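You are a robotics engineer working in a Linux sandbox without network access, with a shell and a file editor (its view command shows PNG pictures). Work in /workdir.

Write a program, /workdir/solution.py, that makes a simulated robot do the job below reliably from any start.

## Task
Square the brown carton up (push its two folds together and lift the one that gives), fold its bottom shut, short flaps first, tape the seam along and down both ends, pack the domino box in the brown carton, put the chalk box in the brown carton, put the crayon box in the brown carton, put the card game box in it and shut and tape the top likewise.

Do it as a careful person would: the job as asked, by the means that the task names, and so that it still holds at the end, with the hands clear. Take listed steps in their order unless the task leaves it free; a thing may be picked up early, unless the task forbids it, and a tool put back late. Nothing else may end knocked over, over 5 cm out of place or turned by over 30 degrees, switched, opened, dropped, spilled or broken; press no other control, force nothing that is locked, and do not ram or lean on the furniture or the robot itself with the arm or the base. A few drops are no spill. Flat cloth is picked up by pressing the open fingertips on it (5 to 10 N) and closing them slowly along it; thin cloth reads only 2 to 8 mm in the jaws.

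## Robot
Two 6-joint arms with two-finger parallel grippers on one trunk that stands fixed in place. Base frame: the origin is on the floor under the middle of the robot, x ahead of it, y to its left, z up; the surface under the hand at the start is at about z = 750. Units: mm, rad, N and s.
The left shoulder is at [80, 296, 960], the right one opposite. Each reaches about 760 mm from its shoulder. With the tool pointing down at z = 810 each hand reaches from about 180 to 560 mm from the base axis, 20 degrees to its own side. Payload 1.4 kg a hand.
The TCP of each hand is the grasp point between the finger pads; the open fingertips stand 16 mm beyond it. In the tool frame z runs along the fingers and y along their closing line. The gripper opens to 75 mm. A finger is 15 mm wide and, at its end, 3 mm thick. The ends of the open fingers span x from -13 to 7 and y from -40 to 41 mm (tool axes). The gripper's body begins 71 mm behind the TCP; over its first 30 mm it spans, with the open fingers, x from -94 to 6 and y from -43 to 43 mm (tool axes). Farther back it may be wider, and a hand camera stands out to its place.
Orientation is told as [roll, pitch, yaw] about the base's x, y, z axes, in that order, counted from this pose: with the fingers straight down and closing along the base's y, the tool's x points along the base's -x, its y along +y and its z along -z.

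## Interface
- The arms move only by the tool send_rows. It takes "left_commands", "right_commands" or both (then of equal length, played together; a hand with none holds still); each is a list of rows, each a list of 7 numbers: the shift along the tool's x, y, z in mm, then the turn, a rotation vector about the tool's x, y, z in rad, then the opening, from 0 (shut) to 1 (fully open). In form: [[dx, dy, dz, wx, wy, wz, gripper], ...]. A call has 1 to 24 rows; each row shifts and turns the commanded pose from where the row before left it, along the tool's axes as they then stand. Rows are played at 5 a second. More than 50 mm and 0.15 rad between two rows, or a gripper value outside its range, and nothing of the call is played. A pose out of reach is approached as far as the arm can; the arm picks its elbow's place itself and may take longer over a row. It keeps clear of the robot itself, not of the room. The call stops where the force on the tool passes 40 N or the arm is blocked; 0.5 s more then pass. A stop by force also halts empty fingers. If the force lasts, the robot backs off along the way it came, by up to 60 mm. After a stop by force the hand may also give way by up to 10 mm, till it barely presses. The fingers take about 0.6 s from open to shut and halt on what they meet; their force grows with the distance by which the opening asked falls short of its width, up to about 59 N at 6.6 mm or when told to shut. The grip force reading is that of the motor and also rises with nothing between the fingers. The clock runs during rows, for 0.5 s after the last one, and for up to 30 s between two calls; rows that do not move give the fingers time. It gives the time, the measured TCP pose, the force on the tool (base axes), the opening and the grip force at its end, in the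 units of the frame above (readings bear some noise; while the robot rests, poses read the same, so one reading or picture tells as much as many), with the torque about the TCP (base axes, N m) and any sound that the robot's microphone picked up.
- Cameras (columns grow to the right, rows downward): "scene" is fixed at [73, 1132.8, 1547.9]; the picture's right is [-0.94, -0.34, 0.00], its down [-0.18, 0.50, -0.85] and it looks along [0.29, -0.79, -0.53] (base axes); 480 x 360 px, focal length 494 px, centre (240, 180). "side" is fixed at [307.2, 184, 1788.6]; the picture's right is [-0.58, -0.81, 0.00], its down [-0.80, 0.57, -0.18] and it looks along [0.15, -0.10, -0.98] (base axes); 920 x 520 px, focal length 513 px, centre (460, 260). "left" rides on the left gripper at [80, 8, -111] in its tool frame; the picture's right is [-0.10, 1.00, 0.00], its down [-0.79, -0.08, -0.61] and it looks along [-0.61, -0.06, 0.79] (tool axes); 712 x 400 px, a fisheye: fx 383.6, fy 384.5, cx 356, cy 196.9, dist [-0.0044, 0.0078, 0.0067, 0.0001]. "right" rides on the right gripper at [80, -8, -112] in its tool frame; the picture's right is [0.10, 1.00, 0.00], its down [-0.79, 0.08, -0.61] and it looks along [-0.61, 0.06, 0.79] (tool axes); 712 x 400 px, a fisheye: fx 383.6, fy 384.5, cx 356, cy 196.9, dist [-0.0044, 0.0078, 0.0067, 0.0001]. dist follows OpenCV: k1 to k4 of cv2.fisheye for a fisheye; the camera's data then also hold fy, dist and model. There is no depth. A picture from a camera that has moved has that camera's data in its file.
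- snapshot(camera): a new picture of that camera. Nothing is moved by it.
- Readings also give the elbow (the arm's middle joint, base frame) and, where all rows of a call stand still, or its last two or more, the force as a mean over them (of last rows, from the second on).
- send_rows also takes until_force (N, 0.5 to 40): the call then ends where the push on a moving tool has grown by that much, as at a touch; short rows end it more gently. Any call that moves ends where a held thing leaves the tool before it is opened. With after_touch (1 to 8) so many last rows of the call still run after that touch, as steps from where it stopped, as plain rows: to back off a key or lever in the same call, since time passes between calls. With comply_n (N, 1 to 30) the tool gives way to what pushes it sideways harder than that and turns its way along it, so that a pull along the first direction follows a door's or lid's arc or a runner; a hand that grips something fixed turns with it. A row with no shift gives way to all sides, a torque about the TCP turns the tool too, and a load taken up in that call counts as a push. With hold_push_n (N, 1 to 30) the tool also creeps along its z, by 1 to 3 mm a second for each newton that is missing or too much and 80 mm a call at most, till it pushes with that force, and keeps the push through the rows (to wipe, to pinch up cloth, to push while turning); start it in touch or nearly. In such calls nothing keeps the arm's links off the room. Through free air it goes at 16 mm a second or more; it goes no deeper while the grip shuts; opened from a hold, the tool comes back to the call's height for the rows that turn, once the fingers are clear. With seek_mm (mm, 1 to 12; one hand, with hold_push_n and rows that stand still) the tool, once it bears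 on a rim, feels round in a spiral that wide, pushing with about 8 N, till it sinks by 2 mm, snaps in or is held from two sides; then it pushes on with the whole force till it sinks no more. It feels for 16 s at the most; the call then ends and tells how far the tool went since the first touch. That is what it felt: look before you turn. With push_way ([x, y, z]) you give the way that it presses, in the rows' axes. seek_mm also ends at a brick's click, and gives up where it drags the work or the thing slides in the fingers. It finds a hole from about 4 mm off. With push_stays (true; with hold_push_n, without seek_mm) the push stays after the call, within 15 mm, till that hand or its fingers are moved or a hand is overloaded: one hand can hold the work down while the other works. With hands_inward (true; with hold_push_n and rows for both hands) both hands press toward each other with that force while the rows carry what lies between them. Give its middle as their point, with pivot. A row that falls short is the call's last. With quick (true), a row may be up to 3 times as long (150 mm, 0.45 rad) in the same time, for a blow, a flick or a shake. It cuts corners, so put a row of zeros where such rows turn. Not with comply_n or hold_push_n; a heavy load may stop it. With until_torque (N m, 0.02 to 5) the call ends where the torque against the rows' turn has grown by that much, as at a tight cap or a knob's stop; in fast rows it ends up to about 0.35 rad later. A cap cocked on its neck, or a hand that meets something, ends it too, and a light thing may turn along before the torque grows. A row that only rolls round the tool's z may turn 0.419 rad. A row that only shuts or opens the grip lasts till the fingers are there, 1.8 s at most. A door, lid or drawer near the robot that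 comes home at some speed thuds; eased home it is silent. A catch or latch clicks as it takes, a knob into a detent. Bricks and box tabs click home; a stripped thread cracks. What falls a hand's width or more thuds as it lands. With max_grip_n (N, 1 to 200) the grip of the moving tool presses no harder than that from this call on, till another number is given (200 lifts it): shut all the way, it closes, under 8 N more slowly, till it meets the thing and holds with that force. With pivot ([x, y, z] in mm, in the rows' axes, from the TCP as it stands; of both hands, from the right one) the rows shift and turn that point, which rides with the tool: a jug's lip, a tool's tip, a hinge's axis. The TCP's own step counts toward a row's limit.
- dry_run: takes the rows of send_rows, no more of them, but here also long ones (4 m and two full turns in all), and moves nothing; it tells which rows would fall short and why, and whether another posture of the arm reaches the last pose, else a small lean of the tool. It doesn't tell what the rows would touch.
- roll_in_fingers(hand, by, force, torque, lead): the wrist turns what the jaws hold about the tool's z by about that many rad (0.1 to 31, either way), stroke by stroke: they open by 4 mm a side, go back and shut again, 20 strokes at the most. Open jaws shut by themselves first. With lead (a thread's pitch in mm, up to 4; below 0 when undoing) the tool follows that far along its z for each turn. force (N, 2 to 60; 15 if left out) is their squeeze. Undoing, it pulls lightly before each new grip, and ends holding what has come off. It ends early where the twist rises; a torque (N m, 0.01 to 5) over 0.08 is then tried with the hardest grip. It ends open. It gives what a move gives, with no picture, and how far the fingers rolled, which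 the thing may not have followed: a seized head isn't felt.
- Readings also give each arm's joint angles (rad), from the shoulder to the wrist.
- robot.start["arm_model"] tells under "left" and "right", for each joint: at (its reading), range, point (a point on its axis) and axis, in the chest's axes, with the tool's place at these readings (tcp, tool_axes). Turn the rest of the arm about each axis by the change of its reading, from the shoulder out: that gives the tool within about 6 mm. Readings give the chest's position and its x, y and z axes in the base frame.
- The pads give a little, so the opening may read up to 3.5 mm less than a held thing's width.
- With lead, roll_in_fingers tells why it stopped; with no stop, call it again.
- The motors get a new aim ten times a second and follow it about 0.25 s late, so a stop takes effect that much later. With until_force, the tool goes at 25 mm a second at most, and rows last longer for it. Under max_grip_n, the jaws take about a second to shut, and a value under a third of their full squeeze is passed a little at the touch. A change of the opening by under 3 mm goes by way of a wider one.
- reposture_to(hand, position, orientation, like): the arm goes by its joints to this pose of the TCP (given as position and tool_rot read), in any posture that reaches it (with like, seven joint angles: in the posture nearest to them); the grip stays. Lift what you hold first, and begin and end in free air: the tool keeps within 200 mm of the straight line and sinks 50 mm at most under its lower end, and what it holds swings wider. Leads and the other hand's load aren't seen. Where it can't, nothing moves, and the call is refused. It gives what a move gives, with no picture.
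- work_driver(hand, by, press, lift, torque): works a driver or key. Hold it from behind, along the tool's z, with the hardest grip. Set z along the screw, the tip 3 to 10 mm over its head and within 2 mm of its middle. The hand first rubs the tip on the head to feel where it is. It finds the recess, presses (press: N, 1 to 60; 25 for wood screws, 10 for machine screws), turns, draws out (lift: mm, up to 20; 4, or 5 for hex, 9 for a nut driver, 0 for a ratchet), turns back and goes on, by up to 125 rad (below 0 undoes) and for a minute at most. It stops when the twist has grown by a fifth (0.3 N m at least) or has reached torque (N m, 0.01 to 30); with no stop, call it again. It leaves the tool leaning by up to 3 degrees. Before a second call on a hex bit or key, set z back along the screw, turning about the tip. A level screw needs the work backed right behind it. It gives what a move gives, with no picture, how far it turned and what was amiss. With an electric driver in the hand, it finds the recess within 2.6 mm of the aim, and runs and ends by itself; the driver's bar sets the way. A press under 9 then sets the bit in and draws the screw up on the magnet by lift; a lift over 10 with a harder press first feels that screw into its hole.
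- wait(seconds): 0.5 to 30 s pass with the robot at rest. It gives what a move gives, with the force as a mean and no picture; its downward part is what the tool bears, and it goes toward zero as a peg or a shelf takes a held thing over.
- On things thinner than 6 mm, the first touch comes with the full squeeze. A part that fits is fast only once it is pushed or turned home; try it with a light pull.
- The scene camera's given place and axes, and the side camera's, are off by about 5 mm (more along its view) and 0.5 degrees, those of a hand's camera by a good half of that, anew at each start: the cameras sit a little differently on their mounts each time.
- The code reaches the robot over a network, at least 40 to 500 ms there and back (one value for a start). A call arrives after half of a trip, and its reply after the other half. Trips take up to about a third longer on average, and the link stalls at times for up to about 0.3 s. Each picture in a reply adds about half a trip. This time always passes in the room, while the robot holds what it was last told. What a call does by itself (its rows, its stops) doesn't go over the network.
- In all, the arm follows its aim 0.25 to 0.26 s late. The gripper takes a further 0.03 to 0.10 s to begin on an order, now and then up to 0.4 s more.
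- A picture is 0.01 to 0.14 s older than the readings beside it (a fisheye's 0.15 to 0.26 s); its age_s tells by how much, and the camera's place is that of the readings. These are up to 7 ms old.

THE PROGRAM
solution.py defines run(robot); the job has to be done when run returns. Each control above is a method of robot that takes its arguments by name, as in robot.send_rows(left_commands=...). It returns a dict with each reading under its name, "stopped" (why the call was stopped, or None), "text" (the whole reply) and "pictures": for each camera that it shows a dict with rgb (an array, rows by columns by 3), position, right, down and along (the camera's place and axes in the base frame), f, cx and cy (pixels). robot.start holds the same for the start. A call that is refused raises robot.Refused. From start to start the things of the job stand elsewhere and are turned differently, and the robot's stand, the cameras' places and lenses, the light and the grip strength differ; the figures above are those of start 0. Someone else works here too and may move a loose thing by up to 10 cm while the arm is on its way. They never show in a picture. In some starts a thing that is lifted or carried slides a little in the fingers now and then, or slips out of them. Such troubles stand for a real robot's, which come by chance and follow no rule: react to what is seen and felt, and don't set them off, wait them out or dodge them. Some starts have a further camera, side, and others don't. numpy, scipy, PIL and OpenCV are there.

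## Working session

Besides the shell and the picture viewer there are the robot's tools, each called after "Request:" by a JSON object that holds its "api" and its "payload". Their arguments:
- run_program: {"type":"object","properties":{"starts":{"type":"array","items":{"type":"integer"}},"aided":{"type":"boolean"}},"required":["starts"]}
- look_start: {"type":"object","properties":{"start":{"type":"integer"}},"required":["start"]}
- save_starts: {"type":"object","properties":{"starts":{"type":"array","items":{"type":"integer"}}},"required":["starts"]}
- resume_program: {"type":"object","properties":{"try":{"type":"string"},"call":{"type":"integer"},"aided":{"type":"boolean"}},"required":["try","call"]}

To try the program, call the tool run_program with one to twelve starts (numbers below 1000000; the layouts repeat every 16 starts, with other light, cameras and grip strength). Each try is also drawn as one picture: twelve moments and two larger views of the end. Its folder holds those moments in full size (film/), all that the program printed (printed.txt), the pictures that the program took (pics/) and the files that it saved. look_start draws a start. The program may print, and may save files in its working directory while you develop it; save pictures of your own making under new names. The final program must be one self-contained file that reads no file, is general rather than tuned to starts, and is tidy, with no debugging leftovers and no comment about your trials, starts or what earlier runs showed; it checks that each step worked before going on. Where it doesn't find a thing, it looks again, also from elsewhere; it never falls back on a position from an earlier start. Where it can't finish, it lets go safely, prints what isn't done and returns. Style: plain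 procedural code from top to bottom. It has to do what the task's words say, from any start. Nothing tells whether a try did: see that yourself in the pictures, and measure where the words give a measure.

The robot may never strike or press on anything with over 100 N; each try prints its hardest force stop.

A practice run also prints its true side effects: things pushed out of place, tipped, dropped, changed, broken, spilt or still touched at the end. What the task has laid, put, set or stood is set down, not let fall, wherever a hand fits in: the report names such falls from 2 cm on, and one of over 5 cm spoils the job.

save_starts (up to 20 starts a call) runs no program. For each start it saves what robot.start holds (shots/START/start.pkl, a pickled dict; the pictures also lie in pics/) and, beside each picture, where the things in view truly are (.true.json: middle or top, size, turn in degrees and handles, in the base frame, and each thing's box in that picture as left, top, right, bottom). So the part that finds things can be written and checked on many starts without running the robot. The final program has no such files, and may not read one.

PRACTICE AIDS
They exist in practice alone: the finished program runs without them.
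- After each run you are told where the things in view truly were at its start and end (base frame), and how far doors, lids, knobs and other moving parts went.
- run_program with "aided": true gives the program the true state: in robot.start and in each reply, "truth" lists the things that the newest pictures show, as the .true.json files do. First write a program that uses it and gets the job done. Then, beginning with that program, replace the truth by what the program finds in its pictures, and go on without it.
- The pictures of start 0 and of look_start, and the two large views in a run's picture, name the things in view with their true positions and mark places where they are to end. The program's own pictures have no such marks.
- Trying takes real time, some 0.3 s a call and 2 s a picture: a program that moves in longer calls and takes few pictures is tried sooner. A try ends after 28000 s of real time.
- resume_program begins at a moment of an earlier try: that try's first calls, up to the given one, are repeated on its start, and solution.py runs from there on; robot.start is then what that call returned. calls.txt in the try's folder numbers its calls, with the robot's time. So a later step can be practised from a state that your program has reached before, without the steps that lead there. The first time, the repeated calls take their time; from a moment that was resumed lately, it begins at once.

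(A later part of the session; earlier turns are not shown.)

```bash
cd /workdir; cat src/c_steps.py | sed -n 1,520p
```

```text
# ---------------------------------------------------------------- setbacks

def back_off():
    """Take both hands up and away from the work, and put what they still hold back where they took it."""
    for hand in HANDS:
        if jaw_width(hand) < 12 or not len(arms['held'][hand]):
            arms['load'][hand], arms['held'][hand] = None, []
            with suppress(Stopped):
                set_jaws(hand, min(1., jaw_width(hand) / 75 + 0.25))
    for hand in HANDS:
        aim = arms['aim'][hand]
        if aim[0][2] < 1000:
            with suppress(Stopped):
                move(step=15, **{hand: [backed(aim, 25), hover(hand, backed(aim, 25), max(50., world['bulk'][3] + 30 - aim[0][2]))]})
        regain_pose(hand)
    if arms['load']['right']:
        put_gun_down()
    for hand in HANDS:
        if len(arms['held'][hand]):
            set_box_down(hand, arms['source'][hand])
    withdraw(*HANDS)


def attempt(step, *details):
    """Carry out a step; if it is cut short, get clear so that it can be tried again."""
    try:
        step(*details)
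    except Stopped:
        try:
            back_off()
        except Stopped:
            back_off()


# ---------------------------------------------------------------- loose boxes

def outline(centre, yaw, size, spacing=15.):
    xs = np.linspace(-size[0] / 2, size[0] / 2, int(size[0] / spacing) + 2)
    ys = np.linspace(-size[1] / 2, size[1] / 2, int(size[1] / spacing) + 2)
    return flat(centre) + np.array([(x, y, 0) for x in xs for y in ys]) @ about_z(yaw).T


def gap(points, area):
    """How far the nearest of the points lies outside a rectangle (centre, yaw, size)."""
    centre, yaw, size = area
    beyond = np.abs((points - centre) @ about_z(yaw))[..., :2] - np.array(size[:2]) / 2
    return (np.linalg.norm(np.maximum(beyond, 0), axis=-1) + np.minimum(beyond.max(axis=-1), 0)).min(axis=-1)


def on_board(points):
    centre, yaw = world['board']
    return (np.array(BOARD_SIZE) / 2 - np.abs((points - centre) @ about_z(yaw))[..., :2]).min(axis=(-1, -2))


def box_areas(but=None):
    return [(*world['boxes'][name], world['sizes'][name]) for name in world['boxes'] if name != but]


def gun_areas(hub, yaw):
    turn = about_z(yaw)
    return [(hub, yaw, (112, 112)), (hub + turn @ vec(80, -42, 0), yaw - 25, (95, 55)),
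            (hub + turn @ vec(-115, -25, 0), yaw, (135, 30))]


def work_areas():
    """Where the carton is tipped and turned, and the gap before it that is too narrow for a hand."""
    spot = world['spot']
    return [(spot, 90, (236, 268)), (spot, 122, (240, 180)), (spot, TAPING_HEADING, (240, 180)),
            (spot + vec(0, -235, 0), 0, (150, 70)), (vec(175, spot[1], 0), 0, (70, 260))]


def box_tool(yaw, pitch=0., tilt=0.):
    """Tool axes over a box, with the camera toward yaw and lowered by pitch."""
    return about_z(yaw) @ about_x(tilt) @ about_y(pitch) @ np.diag([1., -1., -1.])


def box_grip(name, centre, yaw, pitch, tilt, along):
    _, width, height = world['sizes'][name]
    return (flat(centre) + heading(yaw) * along + UP * (BOARD_TOP + max(height, 28) - 1),
            box_tool(yaw, pitch, tilt), min(1., (width + 26) / 75), ZERO)


def hand_room(aim, bulk, but):
    """Free room round a hand that is down on the board."""
    tips = aim[0] + block((-26, -aim[2] * 37.5 - 6, 0), (7, aim[2] * 37.5 + 6, 0)) @ aim[1].T
    hand = aim[0] + HAND_OUTLINE @ aim[1].T
    from_robot = min((distance_to_block(hand, *BEAM) - np.where(HAND_OUTLINE[:, 0] < -40, 34, 14)).min(),
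                     distance_to_block(tips, *BEAM).min() - 17,
                     *(np.linalg.norm((hand - base)[:, :2], axis=1).min() - 105 for base in ARM_BASE.values()))
    return min([gap(tips, area) for area in box_areas(but) + gun_areas(*world['gun'])]
               + [distance_to_block(hand, *obstacle).min() - 12 for obstacle in (bulk, left_fence())]
               + [from_robot - min(arms['caution'], 10)])


def choose_grip(name, centre, yaw, packing, hands, bulk):
    """The cost, hand and attitude (yaw, pitch, tilt) of the best grip on a box, or None."""
    along, wanted = grip_style(name, packing)
    choices = []
    for hand in hands:
        for way in (yaw, yaw + 180):
            for pitch, tilt in sorted(((pitch, tilt) for pitch in (-8, 0, 8, 14, 20) for tilt in (0, 6, -6, 12, -12)),
                                      key=lambda angles: abs(angles[0] - wanted) + 2 * abs(angles[1])):
                aim = box_grip(name, centre, way, pitch, tilt, along)
                if margin(hand, aim) > 0.12 and hand_room(aim, bulk, name) > 0:
                    cost = abs(pitch - wanted) + 2 * abs(tilt) + np.linalg.norm(flat(centre - ARM_BASE[hand])) / 10
                    choices.append((cost - 10 * min(margin(hand, aim), 0.4), hand, (way, pitch, tilt)))
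                    break
    return min(choices, default=None)


def grip_style(name, packing):
    """How far from its middle a box is held, and the hand's pitch.

    To be packed it is held by one end, so that the other hangs lower and is set down first.
    """
    return (BOXES[name][0] / 2 - 15, PACKING[name][1]) if packing else (0., 0)


def hover(hand, aim, height):
    return within_reach(hand, shifted(aim, UP * height))


def approach(hand, aim, height):
    make_way(hand, aim)
    swing(**{hand: hover(hand, aim, height + 30)})
    move(rest=1, **{hand: [hover(hand, aim, height)]})


def lift_away(hand):
    move(step=40, **{hand: [hover(hand, arms['aim'][hand], 80)]})


def box_stays(name, hand, slack):
    expected = world['boxes'][name][0]
    return see_box(name, hand) and np.linalg.norm(world['boxes'][name][0] - expected) < slack


def pushing_aims(name, way, travel, clearance):
    """A hand that can come down behind a box and push it, and its aims from and to; or None."""
    centre, yaw = world['boxes'][name]
    rear = (outline(ZERO, yaw, world['sizes'][name]) @ way).min()
    for turn, pitch, hand in product((0, 180, 90, -90, 30, -30, 150, -150, 60, -60, 120, -120), (12, -8), HANDS):
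        tool = box_tool(bearing(way) + turn, pitch)
        behind = centre + way * (rear - (block((-13, -13, 0), (7, 13, 0)) @ tool.T @ way).max()) + UP * (BOARD_TOP + 10)
        aims = [within_reach(hand, fingertip(behind + way * spot, tool, 0.25, edge=0)) for spot in (-clearance, travel)]
        if aims[0][1][2, 2] < -0.6 and all(margin(hand, aim) > 0.1 and hand_room(aim, world['bulk'], name) > 0 for aim in aims):
            return hand, *aims
    return None


def push_box(name, packing):
    """Push a box that cannot be gripped where it lies to a place where it can."""
    centre, yaw = world['boxes'][name]
    points = outline(centre, yaw, world['sizes'][name])
    others = box_areas(name) + gun_areas(*world['gun']) + [world['footprint']]
    choices = []
    for skew, travel in product(range(0, 360, 15), (30, 45, 60, 80, 110, 150)):
        shift = heading(yaw + skew) * travel
        room = min([gap(points + shift * share, area) for area in others for share in (0.5, 1)] + [on_board(points + shift) + 10])
        if room > 0:
            choices += [(travel + 2 * abs(wrapped(skew, 90)) - 5 * min(room, 15) - 6 * clearance, skew, travel, clearance)
                        for clearance in (15, 5, -10)]
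    for _, skew, travel, clearance in sorted(choices):
        way = heading(yaw + skew)
        plan = (choose_grip(name, centre + way * travel * 0.85, yaw, packing, HANDS, world['bulk'])
                and pushing_aims(name, way, travel, clearance))
        if plan:
            hand, start, end = plan
            approach(hand, (*start[:2], 1., ZERO), 80)
            if box_stays(name, hand, 12):
                above = hover(hand, shifted(start, world['boxes'][name][0] - centre), 45)
                move(**{hand: [above]})
                move(step=12, **{hand: [shifted(start, world['boxes'][name][0] - centre + flat(settle(hand, above)))]})
                move(step=12, rest=1, **{hand: [end]})
                world['boxes'][name] = centre + way * travel, yaw
            lift_away(hand)
            withdraw(hand)
            return
    raise Trouble(f'the {name} is out of reach')


def holds_box(name, hand):
    return -6 < jaw_width(hand) - world['sizes'][name][1] < 4


def grip_box(name, hand, attitude, along):
    """Come down on a box, looking on the way whether it still lies there, and lift it; gives whether that worked."""
    def grip():
        centre, yaw = world['boxes'][name]
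        return box_grip(name, centre, attitude[0] + wrapped(yaw - attitude[0], 180), *attitude[1:], along)

    approach(hand, grip(), 100)
    if not box_stays(name, hand, 30) or margin(hand, grip()) < 0 or hand_room(grip(), world['bulk'], name) < -10:
        return False
    above = hover(hand, grip(), 40)
    move(**{hand: [above]})
    offset = flat(settle(hand, above))
    if not box_stays(name, hand, 7):
        return False
    aim = arms['source'][hand] = grip()
    move(step=15, rest=1, **{hand: [shifted(aim, offset)]})
    if (pose(hand)[0] - aim[0])[2] > 14:
        return False
    settle(hand, aim, 4.)
    set_jaws(hand, 0., BOX_GRIP)
    if not holds_box(name, hand):
        set_jaws(hand, aim[2])
        return False
    arms['held'][hand] = (box_corners(name, *world['boxes'][name]) - aim[0]) @ aim[1]
    move(step=20, **{hand: [hover(hand, (*aim[:2], 0., ZERO), 55)]})
    if not holds_box(name, hand):
        raise Stopped(f'the {name} has slipped')
    return True


def pick_box(name, packing, hands=HANDS):
    """Grip a box and lift it; gives the hand and its pitch."""
    for _ in range(6):
        choice = (choose_grip(name, *world['boxes'][name], packing, hands, world['bulk'])
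                  or choose_grip(name, *world['boxes'][name], packing, HANDS, world['bulk']))
        if choice is None:
            push_box(name, packing)
        else:
            _, hand, attitude = choice
            if grip_box(name, hand, attitude, grip_style(name, packing)[0]):
                arms['caution'] = 0
                return hand, attitude[1]
            lift_away(hand)
            withdraw(hand)
        find_box(name)
    raise Trouble(f'the {name} could not be gripped')


def set_box_down(hand, aim):
    holding = (*aim[:2], 0., ZERO)
    approach(hand, holding, 60)
    move(step=15, rest=1, **{hand: [shifted(holding, flat(settle(hand, hover(hand, holding, 60))) - UP * 2)]})
    arms['held'][hand] = []
    set_jaws(hand, aim[2])
    lift_away(hand)
    withdraw(hand)


def parking_place(name, hand, pitch, areas):
    """The cost, centre and yaw of a free place outside the areas from which a box can later be packed."""
    start = world['boxes'][name][0]
    hub, gun_yaw = world['gun']
    solid = box_areas(name) + gun_areas(hub, gun_yaw)
    standing = world['spot'], 90, (LENGTH + 20, WIDTH + 20), BOARD_TOP + 175
    centres = outline(*world['board'], BOARD_SIZE, 15.)
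    choices = []
    for yaw in range(0, 180, 15):
        points = centres[:, None] + outline(ZERO, yaw, world['sizes'][name], 25.)
        cost = (np.linalg.norm(centres - flat(start), axis=1) + 40 * np.maximum(0, 5 - on_board(points))
                - 40 * np.minimum(np.min([gap(points, area) for area in solid], axis=0), 20)
                - 20 * np.minimum(np.min([gap(points, area) for area in areas], axis=0), 15)
                - 3 * np.minimum(gap(points, (hub - heading(gun_yaw) * 50, gun_yaw, (220, 110))), 50))
        choices += [(cost[k], tuple(centres[k]), yaw) for k in range(len(centres))
                    if np.linalg.norm(flat(centres[k] - ARM_BASE[hand])) < 530]
    for cost, centre, yaw in sorted(choices)[:1500]:
        for way in (yaw, yaw - 180):
            aim = box_grip(name, vec(*centre), way, pitch, 0, 0)
            if margin(hand, aim) > 0.2 and hand_room(aim, world['bulk'], name) > 0 and choose_grip(
                    name, vec(*centre), way, True, HANDS, standing):
                return cost, vec(*centre), way
    return np.inf, start, world['boxes'][name][1]


def move_box_clear(name, areas):
    hand = min(HANDS, key=lambda hand: parking_place(name, hand, 0, areas)[0])
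    hand, pitch = pick_box(name, False, [hand])
    _, centre, yaw = parking_place(name, hand, pitch, areas)
    set_box_down(hand, box_grip(name, centre, yaw, pitch, 0, 0))


def clear_areas(areas, also_taken=()):
    """Move the boxes that lie in some areas out of them."""
    for name in BOXES:
        for slack in (0, 8, 16):
            if min(gap(outline(*world['boxes'][name], world['sizes'][name]), area) for area in areas) < -slack:
                attempt(move_box_clear, name, areas + list(also_taken))
                find_box(name)


# ---------------------------------------------------------------- squaring up

def flat_area(centre, yaw, room=0.):
    """The flat carton, from the middle of the long wall that it lies on."""
    return centre - heading(yaw + 90) * 70, yaw, (241 + 2 * room, 340 + 2 * room)


def fold_areas(centre, yaw):
    """Where the fingers come down beside the flat carton's two folds."""
    turn = about_z(yaw)
    return [(centre + turn @ vec(0, 130, 0), yaw, (70, 60)), (centre + turn @ vec(45, 190, 0), yaw, (110, 80)),
            (centre + turn @ vec(20, -262, 0), yaw, (90, 44))]


def swept_areas(goal, goal_yaw):
    """Where the flat carton and the fingers pass on its way to a goal."""
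    start, start_yaw, _ = world['tube']
    places = [(start + (goal - start) * share, start_yaw + (goal_yaw - start_yaw) * share) for share in (0, 0.5, 1)]
    return ([flat_area(*place, 12) for place in places[1:]]
            + [(centre + about_z(yaw) @ vec(8, side * 190 - 70, 0), yaw, (60, 44)) for centre, yaw in places for side in (1, -1)])


def squaring_place():
    """The nearest place on the board where both arms have room and can push hard on the folds."""
    centre, yaw, _ = world['tube']
    board = world['board'][0]
    nearest = max(385., board[0] - 75)
    goal = vec(np.clip(centre[0], nearest, nearest + 20), np.clip(centre[1], -25, min(105., board[1] + 85)), 0)
    return (centre, yaw) if np.linalg.norm(goal - centre) < 22 and abs(yaw) < 7 else (goal, 0.)


def at_folds(centre, yaw, out=0., up=2., push=0., press=0.):
    """Upright shut fingers of both hands at the flat carton's two folds."""
    across = heading(yaw + 90)
    return {hand: within_reach(hand, fingertip(flat(centre) + across * (SIDE[hand] * (173 + out) - 70) + UP * (BOARD_TOP + up),
                                               box_tool(yaw + 180), 0., -across * SIDE[hand] * push - UP * press), -across)
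            for hand in HANDS}


def hover_both(station, height):
    return {hand: hover(hand, aim, height) for hand, aim in station.items()}


def slide_flat_carton(goal, goal_yaw):
    """Take the flat carton lightly between its folds and draw it over the board."""
    centre, yaw, _ = world['tube']
    swing(**hover_both(at_folds(centre, yaw, 18), 110))
    move_both([at_folds(centre, yaw, 18, 50)], step=25)
    if not tube_stays():
        raise Stopped('the carton has been moved')
    move_both([at_folds(centre, yaw, 18, 17)], step=25)
    move_both([at_folds(centre, yaw, 18, -4)], step=3.5)
    move_both([at_folds(centre, yaw, push=3, press=1.5), at_folds(centre, yaw, push=7, press=1)], step=6, rest=1)
    move_both([at_folds(centre + (goal - centre) * share, yaw + (goal_yaw - yaw) * share, up=5, push=7)
               for share in np.linspace(0, 1, 5)], step=10, rest=2)
    move_both([at_folds(goal, goal_yaw, up=4), at_folds(goal, goal_yaw, 14, 10)], step=12)
    move_both([hover_both(at_folds(goal, goal_yaw, 18), 90)])
    world['tube'] = goal, goal_yaw, 0.
    withdraw(*HANDS)


def corner_offset(angle):
    """From the right-hand fold on the board to the corner that rises, in the lying carton's axes."""
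    return vec(0, -140 * cos(radians(angle)), 140 * sin(radians(angle)))


def at_left_fold(turn, point, force=ZERO, lean=48.):
    tool = turn @ about_x(-lean) @ np.diag([-1., 1., -1.])
    return within_reach('left', fingertip(point, tool, 0., turn @ force), -turn[:, 1])


def at_right_fold(turn, point, force=ZERO, risen=0.):
    tool = turn @ axes(vec(0.05 + 0.35 * risen, 0.09, -1), vec(-1, 0, 0))
    return within_reach('right', fingertip(point, tool, 0., turn @ force), -turn[:, 1])


def left_fold():
    centre, yaw, _ = world['tube']
    return about_z(yaw), flat(centre) + UP * BOARD_TOP + heading(yaw + 90) * 100


def felt(hand, point, way):
    """The point, moved along a way to where the hand's fingers are."""
    return point + way * ((tip_position(hand) - point) @ way)


def open_tube(lean):
    """Push the two folds together and lift the right one, which gives, until the walls stand."""
    turn, fold = left_fold()
    across = turn[:, 1]

    def left(point, force=ZERO):
        return at_left_fold(turn, point, force, lean)

    def lower_to(height):
        move(step=25, left=[left(fold + across * 18 + UP * height)], right=[at_right_fold(turn, corner - across * 18 + UP * height)])

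    corner = fold + turn @ (corner_offset(world['tube'][2]) - vec(0, 200, 0)) * vec(1, 1, 0)
    swing(left=left(fold + across * 18 + UP * 110), right=at_right_fold(turn, corner - across * 18 + UP * 110))
    lower_to(50)
    if not tube_stays():
        raise Stopped('the carton has been moved')
    lower_to(17)
    move(step=3.5, left=[left(fold + across * 18 - UP * 5)], right=[at_right_fold(turn, corner - across * 18 - UP * 4)])
    move(step=6, rest=1, left=[left(fold + UP * 2, vec(0, -4, -2.5))], right=[at_right_fold(turn, corner + UP * 2, vec(0, 4, -1.5))])
    fold, corner = felt('left', fold, across), felt('right', corner, across)
    if abs((fold - corner) @ across - 342) > 16:
        raise Stopped('the folds are not between the hands')

    def raise_corner(stations, step):
        lefts, rights = [], []
        for angle, push in stations:
            way = unit(vec(0, 200, 0) - corner_offset(angle))
            lefts.append(left(fold + UP * 2, vec(0, -push * way[1], -2)))
            rights.append(at_right_fold(turn, corner + across * 140 + turn @ corner_offset(angle) + UP * (3 - angle / 8),
                                        way * push, min(1., angle / 70)))
        move(step=step, rest=1, left=lefts, right=rights)

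    raise_corner(((0, 12),), 14)
    hard = min(33., hardest_push('right', across))
    raise_corner(((4, 22), (5, hard), (5, hard), (7, hard), (9, hard), (9, hard), (15, 24), (22, 17), (30, 12), (42, 9)), 15)
    if np.linalg.norm(tip_position('left') - tip_position('right')) > 331:
        raise_corner(((22, 12), (3, 8)), 14)
        lower_to(5)
        raise Stopped('the fold does not give')
    raise_corner(((60, 6), (78, 5), (95, 4.5)), 14)
    fold = felt('left', fold, across)
    move(step=16, rest=1, left=[left(fold + UP * 2, vec(0, 0, -2))],
         right=[at_right_fold(turn, fold + turn @ corner_offset(angle) - UP * 8 - across * (200 + back), ZERO, 1.)
                for angle, back in ((70, 0), (50, 5), (35, 15), (20, 30))])
    move(left=[left(fold + across * 20 + UP * 40), left(fold + across * 45 + UP * 90)], right=[hover('right', arms['aim']['right'], 70)])
    note_carton(LYING, [*(fold - across * 100)[:2], world['tube'][1], 50.])
    withdraw(*HANDS)


def set_creases(most):
    """Fold the walls well past square, so that they stay square when they spring back."""
    turn, fold = left_fold()
    across, sprung = turn[:, 1], world['tube'][2]
    tool = turn @ axes(vec(0.25, 0.58, -1), vec(-1, 0, 0))

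    def hook(angle, force=ZERO, up=0., back=0.):
        lead = fold + turn @ corner_offset(angle) + UP * (7 + up) + across * (36 - 200 - back)
        return within_reach('right', fingertip(lead - tool[:, 1] * 21.5, tool, 40 / 75, turn @ force), -tool[:, 1])

    def prop(out, up, force=ZERO):
        return at_left_fold(turn, fold + across * out + UP * up, force, 40.)

    swing(left=prop(45, 100), right=hook(sprung, up=65, back=15))
    move(left=[prop(20, 50), prop(14, 17)], right=[hook(sprung, up=45, back=15), hook(sprung, up=25, back=15)])
    move(step=4, left=[prop(10, -3)], right=[hook(sprung, up=3, back=15)])
    move(step=12, rest=1, left=[prop(2, 2, vec(0, 0, -2))], right=[hook(sprung, up=3)])
    move(step=12, rest=1, left=[prop(0, 2, vec(0, -3, -2))],
         right=[hook(angle, vec(0, 2, 0), 2) for angle in np.arange(sprung + 12, 75, 15)]
         + [hook(max(80, sprung), vec(0, 3, -1)), hook(95, vec(0, 3, -6))])
    fold = felt('left', fold, across) - across * 2
    move(step=20, rest=1, left=[prop(90, 75)], right=[hook(95, vec(0, 2, -6))])
    move(step=12, rest=1, right=[hook(angle, vec(0, 1.5, -6)) for angle in np.linspace(100, most, 4)])
    dwell(CREASE_TIME)
    move(step=12, rest=1, right=[hook(angle, -UP * push) for angle, push in ((120, 5), (112, 4), (95, 3))]
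         + [hook(85, up=8, back=12), hook(75, up=30, back=25)])
    move(right=[hover('right', arms['aim']['right'], 50)])
    note_carton(LYING, [*(fold - across * 100)[:2], world['tube'][1], 85.])
    withdraw(*HANDS)


def place_flat_carton():
    """Make room for the work and bring the flat carton to where it can be squared."""
    for _ in range(3):
        centre, yaw, _ = world['tube']
        goal, goal_yaw = squaring_place()
        swept = swept_areas(goal, goal_yaw) if goal is not centre else []
        clear_areas(work_areas() + fold_areas(goal, goal_yaw) + swept, [flat_area(centre, yaw)])
        if not swept:
            break
        attempt(slide_flat_carton, goal, goal_yaw)
        see_carton(LYING)


def square_up():
    leans, overs = [48, 48, 53, 44, 50, 46], [135, 142, 146]
    while world['tube'][2] < (80 if len(overs) > 1 else 74):
        if not leans or not overs:
            raise Trouble('the carton does not stay square')
        if world['tube'][2] < 15:
            place_flat_carton()
            attempt(open_tube, leans.pop(0))
        else:
            attempt(set_creases, overs.pop(0))
        see_carton(LYING)


# ---------------------------------------------------------------- turning the carton over

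def pointing_in(hand):
    """Tool axes of a hand that points at the carton from its own side."""
    return leaning(heading(-92 * SIDE[hand]), 60) @ about_z(-60 * SIDE[hand])


def clamp_aim(hand, centre, turn, force=0., out=0.):
    """A hand on its short wall: the right on two fingers that turn with the carton, the left on one point."""
    outward = turn[:, 1] * SIDE[hand]
    point = centre + outward * (LENGTH / 2 + 1 + out)
    if hand == 'left':
        return fingertip(point, pointing_in(hand), 0., -outward * force)
    forward = turn @ about_y(32)[:, 0]
    tool = axes(forward * sin(radians(32)) - outward * cos(radians(32)), -forward - outward)
    return fingertip(point, tool, 62 / 75, -outward * force, 4.)


def tip_over(centre, way, low, high):
    """Clamp the carton between its short walls, lift it, tip it a quarter forward and set it down.

    low and high are its extent from the centre: (ahead, up).
    """
    rise = max(0., BOARD_TOP + 88 - centre[2])
    centre, goal, yaw = centre + UP * rise, world['spot'] + vec(rise, 0, 0), way - 90
    corners = block((low[0], -LENGTH / 2, low[1] - rise), (high[0], LENGTH / 2, high[1] - rise))

    def clamps(middle, turn, force=0., out=0.):
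        return {hand: clamp_aim(hand, middle, turn, force, out) for hand in HANDS}

    while abs(yaw) > 4 and margin('right', clamps(centre, about_z(yaw), out=38)['right']) < 0.08:
        yaw *= 0.8
    turn = about_z(yaw)
    swing(**hover_both(clamps(centre, turn, out=38), 50))
    move_both([clamps(centre, turn, out=20)])
    move_both([clamps(centre, turn, 1.), clamps(centre, turn, CLAMP_FORCE)], step=6, rest=1)
    stations = []
    for share in np.linspace(0, 1, 11):
        turn = about_z(yaw * (1 - share) ** 2) @ about_y(90 * share)
        middle = flat(centre + (goal - centre) * share) + UP * (BOARD_TOP + 26 - (corners @ turn[2]).min())
        stations.append(clamps(middle, turn, CLAMP_FORCE))
    move_both(stations, step=22, rest=1)
    middle = middle - UP * 28
    move_both([clamps(middle, turn, CLAMP_FORCE), clamps(middle, turn, 1.)], step=6, rest=1)
```

```bash
cd /workdir; cat src/c_steps.py | sed -n 520,1010p
```

```text
    move_both([clamps(middle, turn, CLAMP_FORCE), clamps(middle, turn, 1.)], step=6, rest=1)
    move_both([hover_both(clamps(middle, turn, out=15), 8), hover_both(clamps(middle, turn, out=35), 45)], step=12)
    world['carton'] = world['spot'], 90.
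    world['bulk'] = world['spot'] + vec(high[1] + low[1], 0, 0) / 2, 0, (high[1] - low[1], LENGTH), BOARD_TOP + high[0] - low[0]
    withdraw(*HANDS)


def stand_bottom_up():
    for _ in range(3):
        centre, yaw, angle = world['tube']
        attempt(tip_over, centre + UP * (BOARD_TOP + 2) + about_z(yaw) @ corner_offset(angle) / 2, yaw + 90, (-121, -72), (121, 72))
        see_carton(BOTTOM_UP_Z, LYING)
        if world['posture'] == BOTTOM_UP_Z:
            return
        square_up()
    raise Trouble('the carton does not stand')


def turn_crosswise(level):
    """Push at two opposite corners until the short walls face the arms again."""
    centre, start = world['carton']

    def corners(share, out=0., up=0.):
        way = start + (90 - start) * share
        middle = centre + (world['spot'] - centre) * share + UP * (level + up)
        return {hand: fingertip(middle + SIDE[hand] * (heading(way) * (LENGTH / 2 + 1 + out) + heading(way - 90) * 48 * np.sign(start - 90)),
                                pointing_in(hand)) for hand in HANDS}

    swing(**corners(0, 45, 60))
    move_both([corners(0, 25)])
    move_both([corners(share) for share in np.linspace(0, 1, 7)], step=10, rest=1)
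    move_both([corners(1, 20), corners(1, 35, 60)], step=20)
    world['carton'] = world['spot'], 90.
    world['bulk'] = *world['carton'], (LENGTH, WIDTH), level + 53
    withdraw(*HANDS)


def turn_upright():
    repeat(turn_crosswise, BOTTOM_UP_Z, lambda: abs(world['carton'][1] - 90) / 12, 'the carton does not turn')
    for _ in range(5):
        centre, way = world['carton']
        if world['posture'] == BOTTOM_UP_Z:
            attempt(tip_over, centre + UP * BOTTOM_UP_Z, way, (-73, -121), (73, 53))
            see_carton(ON_SIDE, BOTTOM_UP_Z)
        else:
            attempt(tip_over, centre - heading(way - 90) * 22 + UP * (BOARD_TOP + 73), way, (-99, -73), (75, 73))
            see_carton(UPRIGHT_Z, ON_SIDE)
        if world['posture'] == UPRIGHT_Z:
            return
    raise Trouble('the carton does not stand upright')


# ---------------------------------------------------------------- flaps

def carton_axes(level):
    """The middle of the upper rim, the way along the seam toward the near end, and the way across it."""
    centre, way = world['carton']
    return flat(centre) + UP * (level + HEIGHT / 2), heading(way), heading(way - 90)


def on_flap(hinge, inward, angle, tool, force=0., off=0.):
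    """Shut fingers on the outside of a flap that is folded in by an angle."""
    c, s = cos(radians(angle)), sin(radians(angle))
    normal = UP * s - inward * c
    return fingertip(hinge + (UP * c + inward * s) * 55 + normal * (2 + off), tool, 0., -normal * force,
                     np.interp(angle, [30, 80], [-10, 4]))


def fold_short_flaps(level):
    """Fold both in against each other and hold them well past level, so that they stay down."""
    rim, along, _ = carton_axes(level)
    pointing = {'left': heading(180 + max(90., bearing(along))), 'right': heading(min(90., bearing(along)))}

    def press(angle, force=0., off=0.):
        lean = np.interp(angle, [0, 45, 90, 125], [55, 45, 33, 28])
        return {hand: on_flap(rim + along * SIDE[hand] * LENGTH / 2, -along * SIDE[hand], angle,
                              leaning(pointing[hand], lean), force, off) for hand in HANDS}

    swing(**{hand: hover(hand, aim, 45) for hand, aim in press(0, off=45).items()})
    move_both([press(0, off=30)])
    move_both([press(0, off=5), press(20, 2), press(45, 4)], step=12, rest=1)
    move_both([press(70, 5), press(90, 5), press(110, 5), press(125, 4), press(136, 4)], step=12, rest=1)
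    dwell(CREASE_TIME)
    move_both([press(110), press(90), press(70), press(45, off=5), press(20, off=40)], step=18)
    world['flaps'][level] = [0., 87., 0., 87.]
    withdraw(*HANDS)


def turn_for_taping(level):
    """Take the carton by a standing long flap and swing it round so that the gun can run along its seam."""
    def grip(centre, way, up, opening):
        point = flat(centre) + UP * (level + HEIGHT / 2 + 48 + up) + heading(way - 90) * WIDTH / 2 + heading(way) * 30
        return within_reach('left', (point, leaning(-heading(way), 45), opening, ZERO), -heading(way))

    centre, way = world['carton']
    goal = world['spot']
    swing(left=grip(centre, way, 65, 0.8))
    move(step=20, rest=1, left=[grip(centre, way, 0, 0.8)])
    set_jaws('left', 0., 200)
    move(step=15, turn=0.1, rest=2, left=[grip(centre + (goal - centre) * k, way + (TAPING_HEADING - way) * k, 3 * (k < 1), 0.)
                                          for k in np.linspace(0, 1, 9)])
    set_jaws('left', 0.6)
    move(left=[grip(goal, TAPING_HEADING, 75, 0.6)])
    world['carton'] = goal, TAPING_HEADING
    world['bulk'] = *world['carton'], (LENGTH, WIDTH), level + 121
    withdraw('left')


def fold_long_flaps(level):
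    """Fold both shut and hold them a while; they spring back about halfway."""
    rim, _, across = carton_axes(level)
    pointing = {'left': heading(265), 'right': across}

    def press(angle, force=0., off=0.):
        lean = np.interp(angle, [0, 90], [54, 50])
        return {hand: on_flap(rim + UP * 3.5 + across * SIDE[hand] * WIDTH / 2, -across * SIDE[hand], angle,
                              leaning(pointing[hand], lean), force, off) for hand in HANDS}

    swing(**{hand: hover(hand, aim, 50) for hand, aim in press(0, off=50).items()})
    move_both([press(0, off=30)])
    for angle, force in ((5, 2), (20, 6), (35, 8), (50, 9), (65, 10), (80, 10), (92, 11)):
        move_both([press(angle, force)], step=10, rest=1)
    dwell(CREASE_TIME)
    move_both([press(70, 2), press(50, off=5), press(35, off=25)], step=15)
    world['flaps'][level] = [53., 88., 53., 88.]
    world['bulk'] = *world['carton'], (LENGTH, WIDTH), rim[2] + 50
    withdraw(*HANDS)


def repeat(step, level, miss, complaint):
    """Do a step on the standing carton until it is seen to miss its goal by little enough, 1 being the usual bound."""
    for bound in (1., 1.3, 1.7):
        attempt(step, level)
        see_carton(level)
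        if miss() < bound:
            return
    raise Trouble(complaint)


def fold_flaps(level):
    repeat(fold_short_flaps, level, lambda: (90 - min(world['flaps'][level][1::2])) / 18, 'the short flaps do not stay folded')
    repeat(turn_for_taping, level, lambda: max(abs(world['carton'][1] - TAPING_HEADING) / 6,
                                               np.linalg.norm(world['carton'][0] - world['spot']) / 18), 'the carton does not turn')
    repeat(fold_long_flaps, level, lambda: (55 - min(world['flaps'][level][::2])) / 17, 'the long flaps do not stay folded')


# ---------------------------------------------------------------- tape gun

def gun_grip(second):
    """The hand's place in the gun's axes: camera toward the handle's end, or, for taping, toward the roller."""
    if second:
        return GUN_HANDLE, axes(vec(sin(radians(15)), 0, -cos(radians(15))), vec(1, 0, 0))
    return GUN_HANDLE - vec(10, 0, 0), axes(vec(sin(radians(12)), 0, -cos(radians(12))), vec(-1, 0, 0))


def gun_aim(roller, gun, second=True, opening=0., force=ZERO):
    place, tool = gun_grip(second)
    return roller + gun @ place, gun @ tool, opening, force


def lying_gun_aim(hub, yaw, second, opening=0.):
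    return gun_aim(flat(hub) + UP * GUN_LYING_Z - about_z(yaw) @ GUN_HUB, about_z(yaw), second, opening)


def roller_position():
    position, tool = pose('right')
    place, grip = gun_grip(True)
    return position - tool @ grip.T @ place


def holds_gun():
    return 15 < jaw_width('right') < 30


def bear_gun(second):
    place, tool = gun_grip(second)
    arms['load']['right'] = 3.7, tool.T @ (vec(-115, 55, 0) - place), tool.T @ -place
    arms['held']['right'] = (GUN_OUTLINE - place) @ tool


def gun_stays(slack):
    expected = world['gun'][0]
    return see_gun() and np.linalg.norm(world['gun'][0] - expected) < slack


def grip_gun(second):
    """Look at the lying gun from above, grip its handle and lift it a little."""
    for _ in range(4):
        approach('right', lying_gun_aim(*world['gun'], False, 1.), 120)
        if gun_stays(30):
            aim = lying_gun_aim(*world['gun'], second, 0.75)
            swing(right=backed(aim, 90))
            move(right=[backed(aim, 45)])
            offset = flat(settle('right', backed(aim, 45)))
            if handle_stays():
                move(step=15, rest=2, right=[shifted(aim, offset - UP * 2)])
                set_jaws('right', 0., 200)
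                if holds_gun():
                    world['gun home'] = world['gun home'] or world['gun']
                    bear_gun(second)
                    move(step=15, rest=1, right=[shifted(lying_gun_aim(*world['gun'], second), UP * 45)])
                    return
                set_jaws('right', 0.75)
            move(right=[backed(aim, 90)])
        lift_away('right')
        withdraw('right')
        find_gun()
    raise Trouble('the tape gun could not be gripped')


def lay_gun(hub, yaw, second):
    aim = lying_gun_aim(hub, yaw, second)
    move(step=20, turn=0.1, right=[shifted(aim, UP * 45)])
    move(step=8, rest=1, right=[shifted(aim, flat(settle('right', shifted(aim, UP * 45))))])
    arms['load']['right'], arms['held']['right'] = None, []
    set_jaws('right', 0.)
    set_jaws('right', 0.75)
    move(right=[backed(arms['aim']['right'], 100)])
    world['gun'] = hub, yaw


def regrip_place():
    """A free place near the gun where it lies so turned that the hand can take it either way round."""
    hub, yaw = world['gun']
    taken = box_areas() + work_areas()
    choices = []
    for shift in outline(ZERO, 0, (200, 100), 20.):
        for turned in range(int(yaw), int(yaw) + 100, 5):
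            if on_board((hub + shift)[None]) > 42 and min(
                    margin('right', lying_gun_aim(hub + shift, turned, second)) for second in (False, True)) > 0.2:
                points = np.vstack([outline(*area, 25.) for area in gun_areas(hub + shift, turned)])
                room = min(gap(points, area) for area in taken)
                choices.append((np.linalg.norm(shift) / 10 + (turned - yaw) / 3 - 2 * min(room, 25), tuple(hub + shift), turned))
    if not choices:
        raise Trouble('there is no place to turn the tape gun')
    _, place, turned = min(choices)
    return vec(*place), turned


def take_gun():
    """Take the gun as it is held for taping, after turning it on the board if the hand cannot get round it."""
    for _ in range(3):
        if margin('right', lying_gun_aim(*world['gun'], True)) > 0.05:
            grip_gun(True)
            move(step=25, right=[shifted(arms['aim']['right'], UP * 90)])
            return
        grip_gun(False)
        lay_gun(*regrip_place(), False)
    raise Trouble('the tape gun could not be taken for taping')


def put_gun_down():
    swing(right=shifted(lying_gun_aim(*world['gun'], True), UP * 110))
    lay_gun(*world['gun'], True)
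    lift_away('right')
    withdraw('right')


def carry_gun_home():
    grip_gun(False)
    lay_gun(*world['gun home'], False)
    lift_away('right')
    swing(right=watch_aim('right', world['gun home'][0]))


def put_gun_back():
    hub, yaw = world['gun home']
    for _ in range(3):
        attempt(carry_gun_home)
        find_gun()
        if np.linalg.norm(world['gun'][0] - hub) < 25 and abs(wrapped(world['gun'][1] - yaw)) < 15:
            return
    raise Trouble('the tape gun does not lie in its place')


# ---------------------------------------------------------------- taping

def seam_aim(level, spot, height, pitch, push=0., press=0., offset=ZERO):
    """The roller at a spot along the seam and a height over it, pushing along the seam and pressing down."""
    rim, along, _ = carton_axes(level)
    c, s = cos(radians(pitch)), sin(radians(pitch))
    nose, back = -along * c - UP * s, UP * c - along * s
    return gun_aim(rim + along * spot + UP * (5.3 + height) + offset, np.column_stack([nose, back, np.cross(nose, back)]),
                   force=along * push - UP * press)


def astride_seam(level, up=0., force=ZERO):
    rim, along, _ = carton_axes(level)
    return fingertip(rim + along * 70 + UP * (5.2 + up), leaning(-along, 38), 0.9, force, 7.)


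def beside_seam(level, up=0., force=ZERO):
    rim, along, across = carton_axes(level)
    return fingertip(rim + across * 53 + UP * (5.2 + up), leaning(about_z(-45) @ -along, 47) @ about_z(-50), 0., force, 7.)


def run_tape(level):
    """Roll one strip up the far end, along the seam and down the near end, and cut it."""
    ready = seam_aim(level, -150, 75, 80)
    move(rest=1, right=[ready])
    error = roller_error(look())
    rim, along, across = carton_axes(level)
    lane, lead = -error, ZERO

    def roll(step, *stations, **hold):
        nonlocal lead
        move(step=step, rest=1, right=[seam_aim(level, *station, offset=lane + lead) for station in stations], **hold)
        lead = across * np.clip((lead - 0.7 * (roller_position() - rim - lane)) @ across, -15, 15)

    firm, against = [astride_seam(level, 0, -UP * 17)], [astride_seam(level, 0, -UP * 18 - along * 4)]
    swing(left=astride_seam(level, 75))
    move(step=10, rest=1, left=[astride_seam(level, 30)] + firm)
    roll(25, (-145, -52, 80))
    roll(10, (-122, -52, 80))
    roll(8, (-116, -52, 80, 6), left=against)
    lane = lane + along * np.clip((roller_position() - rim - lane) @ along + 115, -12, 12)
    roll(6, (-116, -25, 80, 6, -1))
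    roll(6, (-116, 0, 80, 6, -1))
    roll(8, (-118, 4, 80, 1), (-120, 42, 78), left=firm)
    lane = lane - across * 3.5
    roll(8, (-106, 42, 76, 1))
    landing = -104 + max(0., -96 - (roller_position() - rim - lane) @ along)
    roll(6, (landing, 18, 76, 1))
    roll(6, (landing + 5, 12.5, 76, 1, 7))
    roll(6, (-68, 12.5, 76, 2, 7))
    firm, against = [beside_seam(level, 0, -UP * 15)], [beside_seam(level, 0, -UP * 18 + along * 4)]
    move(step=15, left=[astride_seam(level, 22)])
    move(step=15, rest=1, left=[beside_seam(level, 25)] + firm)
    for spot, pitch in ((-35, 66), (-5, 57), (15, 52), (38, 48), (60, 45)):
        roll(8, (spot, 12.5, pitch, 2, 7))
    ahead = (roller_position() - rim - lane) @ along - 60
    roll(8, (87 - ahead, 12.5, 44, 2, 7))
    roll(8, (98, 18, 44), (130, 24, 44), (130, -8, 42))
    roll(6, (116, -8, 38, -7), left=against)
    roll(6, (116, -30, 38, -7, 1))
    roll(6, (116, -52, 38, -7, 1))
    roll(6, (116, -52, 52, -3))
    roll(10, (142, -50, 52), left=firm)
    roll(20, (135, 50, 52))
    move(step=20, left=[beside_seam(level, 20), backed(beside_seam(level, 20), 90)])
    move(right=[seam_aim(level, 0, 75, 60), ready])
    withdraw('left')


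def apply_tape(level):
    take_gun()
    swing(right=seam_aim(level, -160, 75, 80))
    run_tape(level)
    put_gun_down()


def is_taped(level):
    """Whether tape is seen along the seam and down both ends; the right hand goes to look at the far end."""
    world['flaps'][level] = [90.] * 4
    views = see_carton(level)
    rim, along, across = carton_axes(level)
    swing(right=within_reach('right', (rim - along * 190 - across * 120 + UP * 85, box_tool(bearing(-across) + 45), 1., ZERO)))
    views += look(('right',))
    withdraw('right')
    lanes = [rim + across * aside for aside in (-8, 0, 8)]
    stretches = [[lane + along * spot + UP * 5 for lane in lanes for spot in range(-90, 91, 15)]]
    stretches += [[lane + along * end * (LENGTH / 2 + 1) - UP * depth for lane in lanes for depth in (8, 14, 20)] for end in (1, -1)]
    world['debug'] = [colour_share(views, 'tape', np.array(points)) for points in stretches]
    return min(colour_share(views, 'tape', np.array(points)) for points in stretches) > 0.5


def tape_seam(level):
    for _ in range(3):
        attempt(apply_tape, level)
        if is_taped(level):
            return
        world['flaps'][level] = [53., 88., 53., 88.]
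        see_carton(level)
        find_gun()
    raise Trouble('the tape does not lie as it should')


# ---------------------------------------------------------------- packing

def slot_aims(hand, slot, floor):
    """The way of a held box from above the open carton down to its slot, as deep as the hand's camera clears the flaps."""
    rim, along, across = carton_axes(UPRIGHT_Z)
    way = bearing(-across)

    def at(share, z, aside):
        tool = box_tool(way, 0, -12 * share * slot / 58)
        return within_reach(hand, (flat(rim) + along * slot * share - across * aside + UP * z, tool, 0., ZERO))

    underside = arms['held'][hand][::2]
    centred = -underside[:, 0].mean()
    low = max(BOARD_TOP + 62, BOARD_TOP + 6 + floor - (underside @ at(1, 820, 40)[1][2]).min())
    return [at(0.2, z, centred) for z in (1012, 975, 935)] + [at(0.2, 888, 40), at(0.3, 852, 40), at(1, 846, 39), at(1, low, 39)]


def put_in_carton(name):
    slot = PACKING[name][0]
    floor = 2 + sum(world['sizes'][other][2] for other in BOXES if other not in world['boxes'] and PACKING[other][0] == slot)
    hand, _ = pick_box(name, True)
    lift_away(hand)
    aims = slot_aims(hand, slot, floor)
    make_way(hand, aims[0])
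    swing(**{hand: aims[0]})
    offset = flat(settle(hand, aims[0]))
    move(step=15, **{hand: [shifted(aim, offset) for aim in aims[1:4]]})
    offset = flat(settle(hand, aims[3]))
    move(step=10, rest=1, **{hand: [shifted(aim, offset) for aim in aims[4:]]})
    offset = flat(settle(hand, aims[-1], 4.))
    opening = (world['sizes'][name][1] + 10) / 75
    arms['held'][hand] = []
    set_jaws(hand, opening)
    move(step=20, **{hand: [(*shifted(aim, offset)[:2], opening, ZERO) for aim in aims[-2::-1]]})


def is_packed(name):
    """Whether a box is seen in the carton by the nearer hand's camera, from one side or else from another."""
    rim, _, across = carton_axes(UPRIGHT_Z)
    hand = min(HANDS, key=lambda hand: np.linalg.norm(arms['aim'][hand][0] - rim))
    inside = outline(*world['carton'], (LENGTH - 20, WIDTH - 20), 8.) + UP * (BOARD_TOP + 35)
    for facing, pitch in ((bearing(-across), -30), (60 * SIDE[hand], -15)):
        aim = within_reach(hand, (flat(rim) + heading(facing) * 20 + UP * 1012, box_tool(facing, pitch), 1., ZERO))
        make_way(hand, aim)
        swing(**{hand: aim})
        share = colour_share(look((hand, 'side')), name, inside)
        if share > 0.025:
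            break
    withdraw(hand)
    world['debug'] = share
    return share > 0.025


def pack_box(name):
    for _ in range(4):
        attempt(put_in_carton, name)
        packed = is_packed(name)
        see_carton(UPRIGHT_Z)
        if packed:
            del world['boxes'][name]
            return
        find_box(name)
    raise Trouble(f'the {name} does not get into the carton')


# ---------------------------------------------------------------- the job

def prepare():
    survey()
    board = world['board'][0]
    world['spot'] = vec(max(405., board[0] - 95), min(15., board[1] + 85), 0)


def begin(robot):
    world.update({'board': None, 'spot': vec(405, 0, 0), 'boxes': {}, 'sizes': dict(BOXES), 'gun home': None,
                  'tube': None, 'carton': None, 'bulk': NOTHING, 'shape': NO_SHAPE,
                  'flaps': {BOTTOM_UP_Z: [0.] * 4, UPRIGHT_Z: [0.] * 4}, 'faults': {camera: np.zeros(12) for camera in CAMERAS}})
    arms.update(robot=robot, reply=robot.start, cameras=list(robot.start['pictures']), astray=set(), caution=0, sent={}, aim={}, source={},
                load={hand: None for hand in HANDS}, held={hand: [] for hand in HANDS})
    for hand in HANDS:
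        accept_pose(hand, min(1., jaw_width(hand) / 75))


JOB = [('find the things', prepare),
       ('square the carton up', square_up),
       ('stand it bottom up', stand_bottom_up),
       ('fold the bottom shut', partial(fold_flaps, BOTTOM_UP_Z)),
       ('tape the bottom', partial(tape_seam, BOTTOM_UP_Z)),
       ('turn the carton upright', turn_upright),
       *[(f'pack the {name}', partial(pack_box, name)) for name in BOXES],
       ('fold the top shut', partial(fold_flaps, UPRIGHT_Z)),
       ('tape the top', partial(tape_seam, UPRIGHT_Z)),
       ('put the tape gun back', put_gun_back)]


def run(robot):
    begin(robot)
    for number, (_, step) in enumerate(JOB):
        try:
            step()
        except (Trouble, robot.Refused) as trouble:
            with suppress(Trouble, robot.Refused):
                back_off()
            print(f'Gave up ({trouble}). Not done:', '; '.join(words for words, _ in JOB[number:]))
            return
    print('All steps are done.')
```

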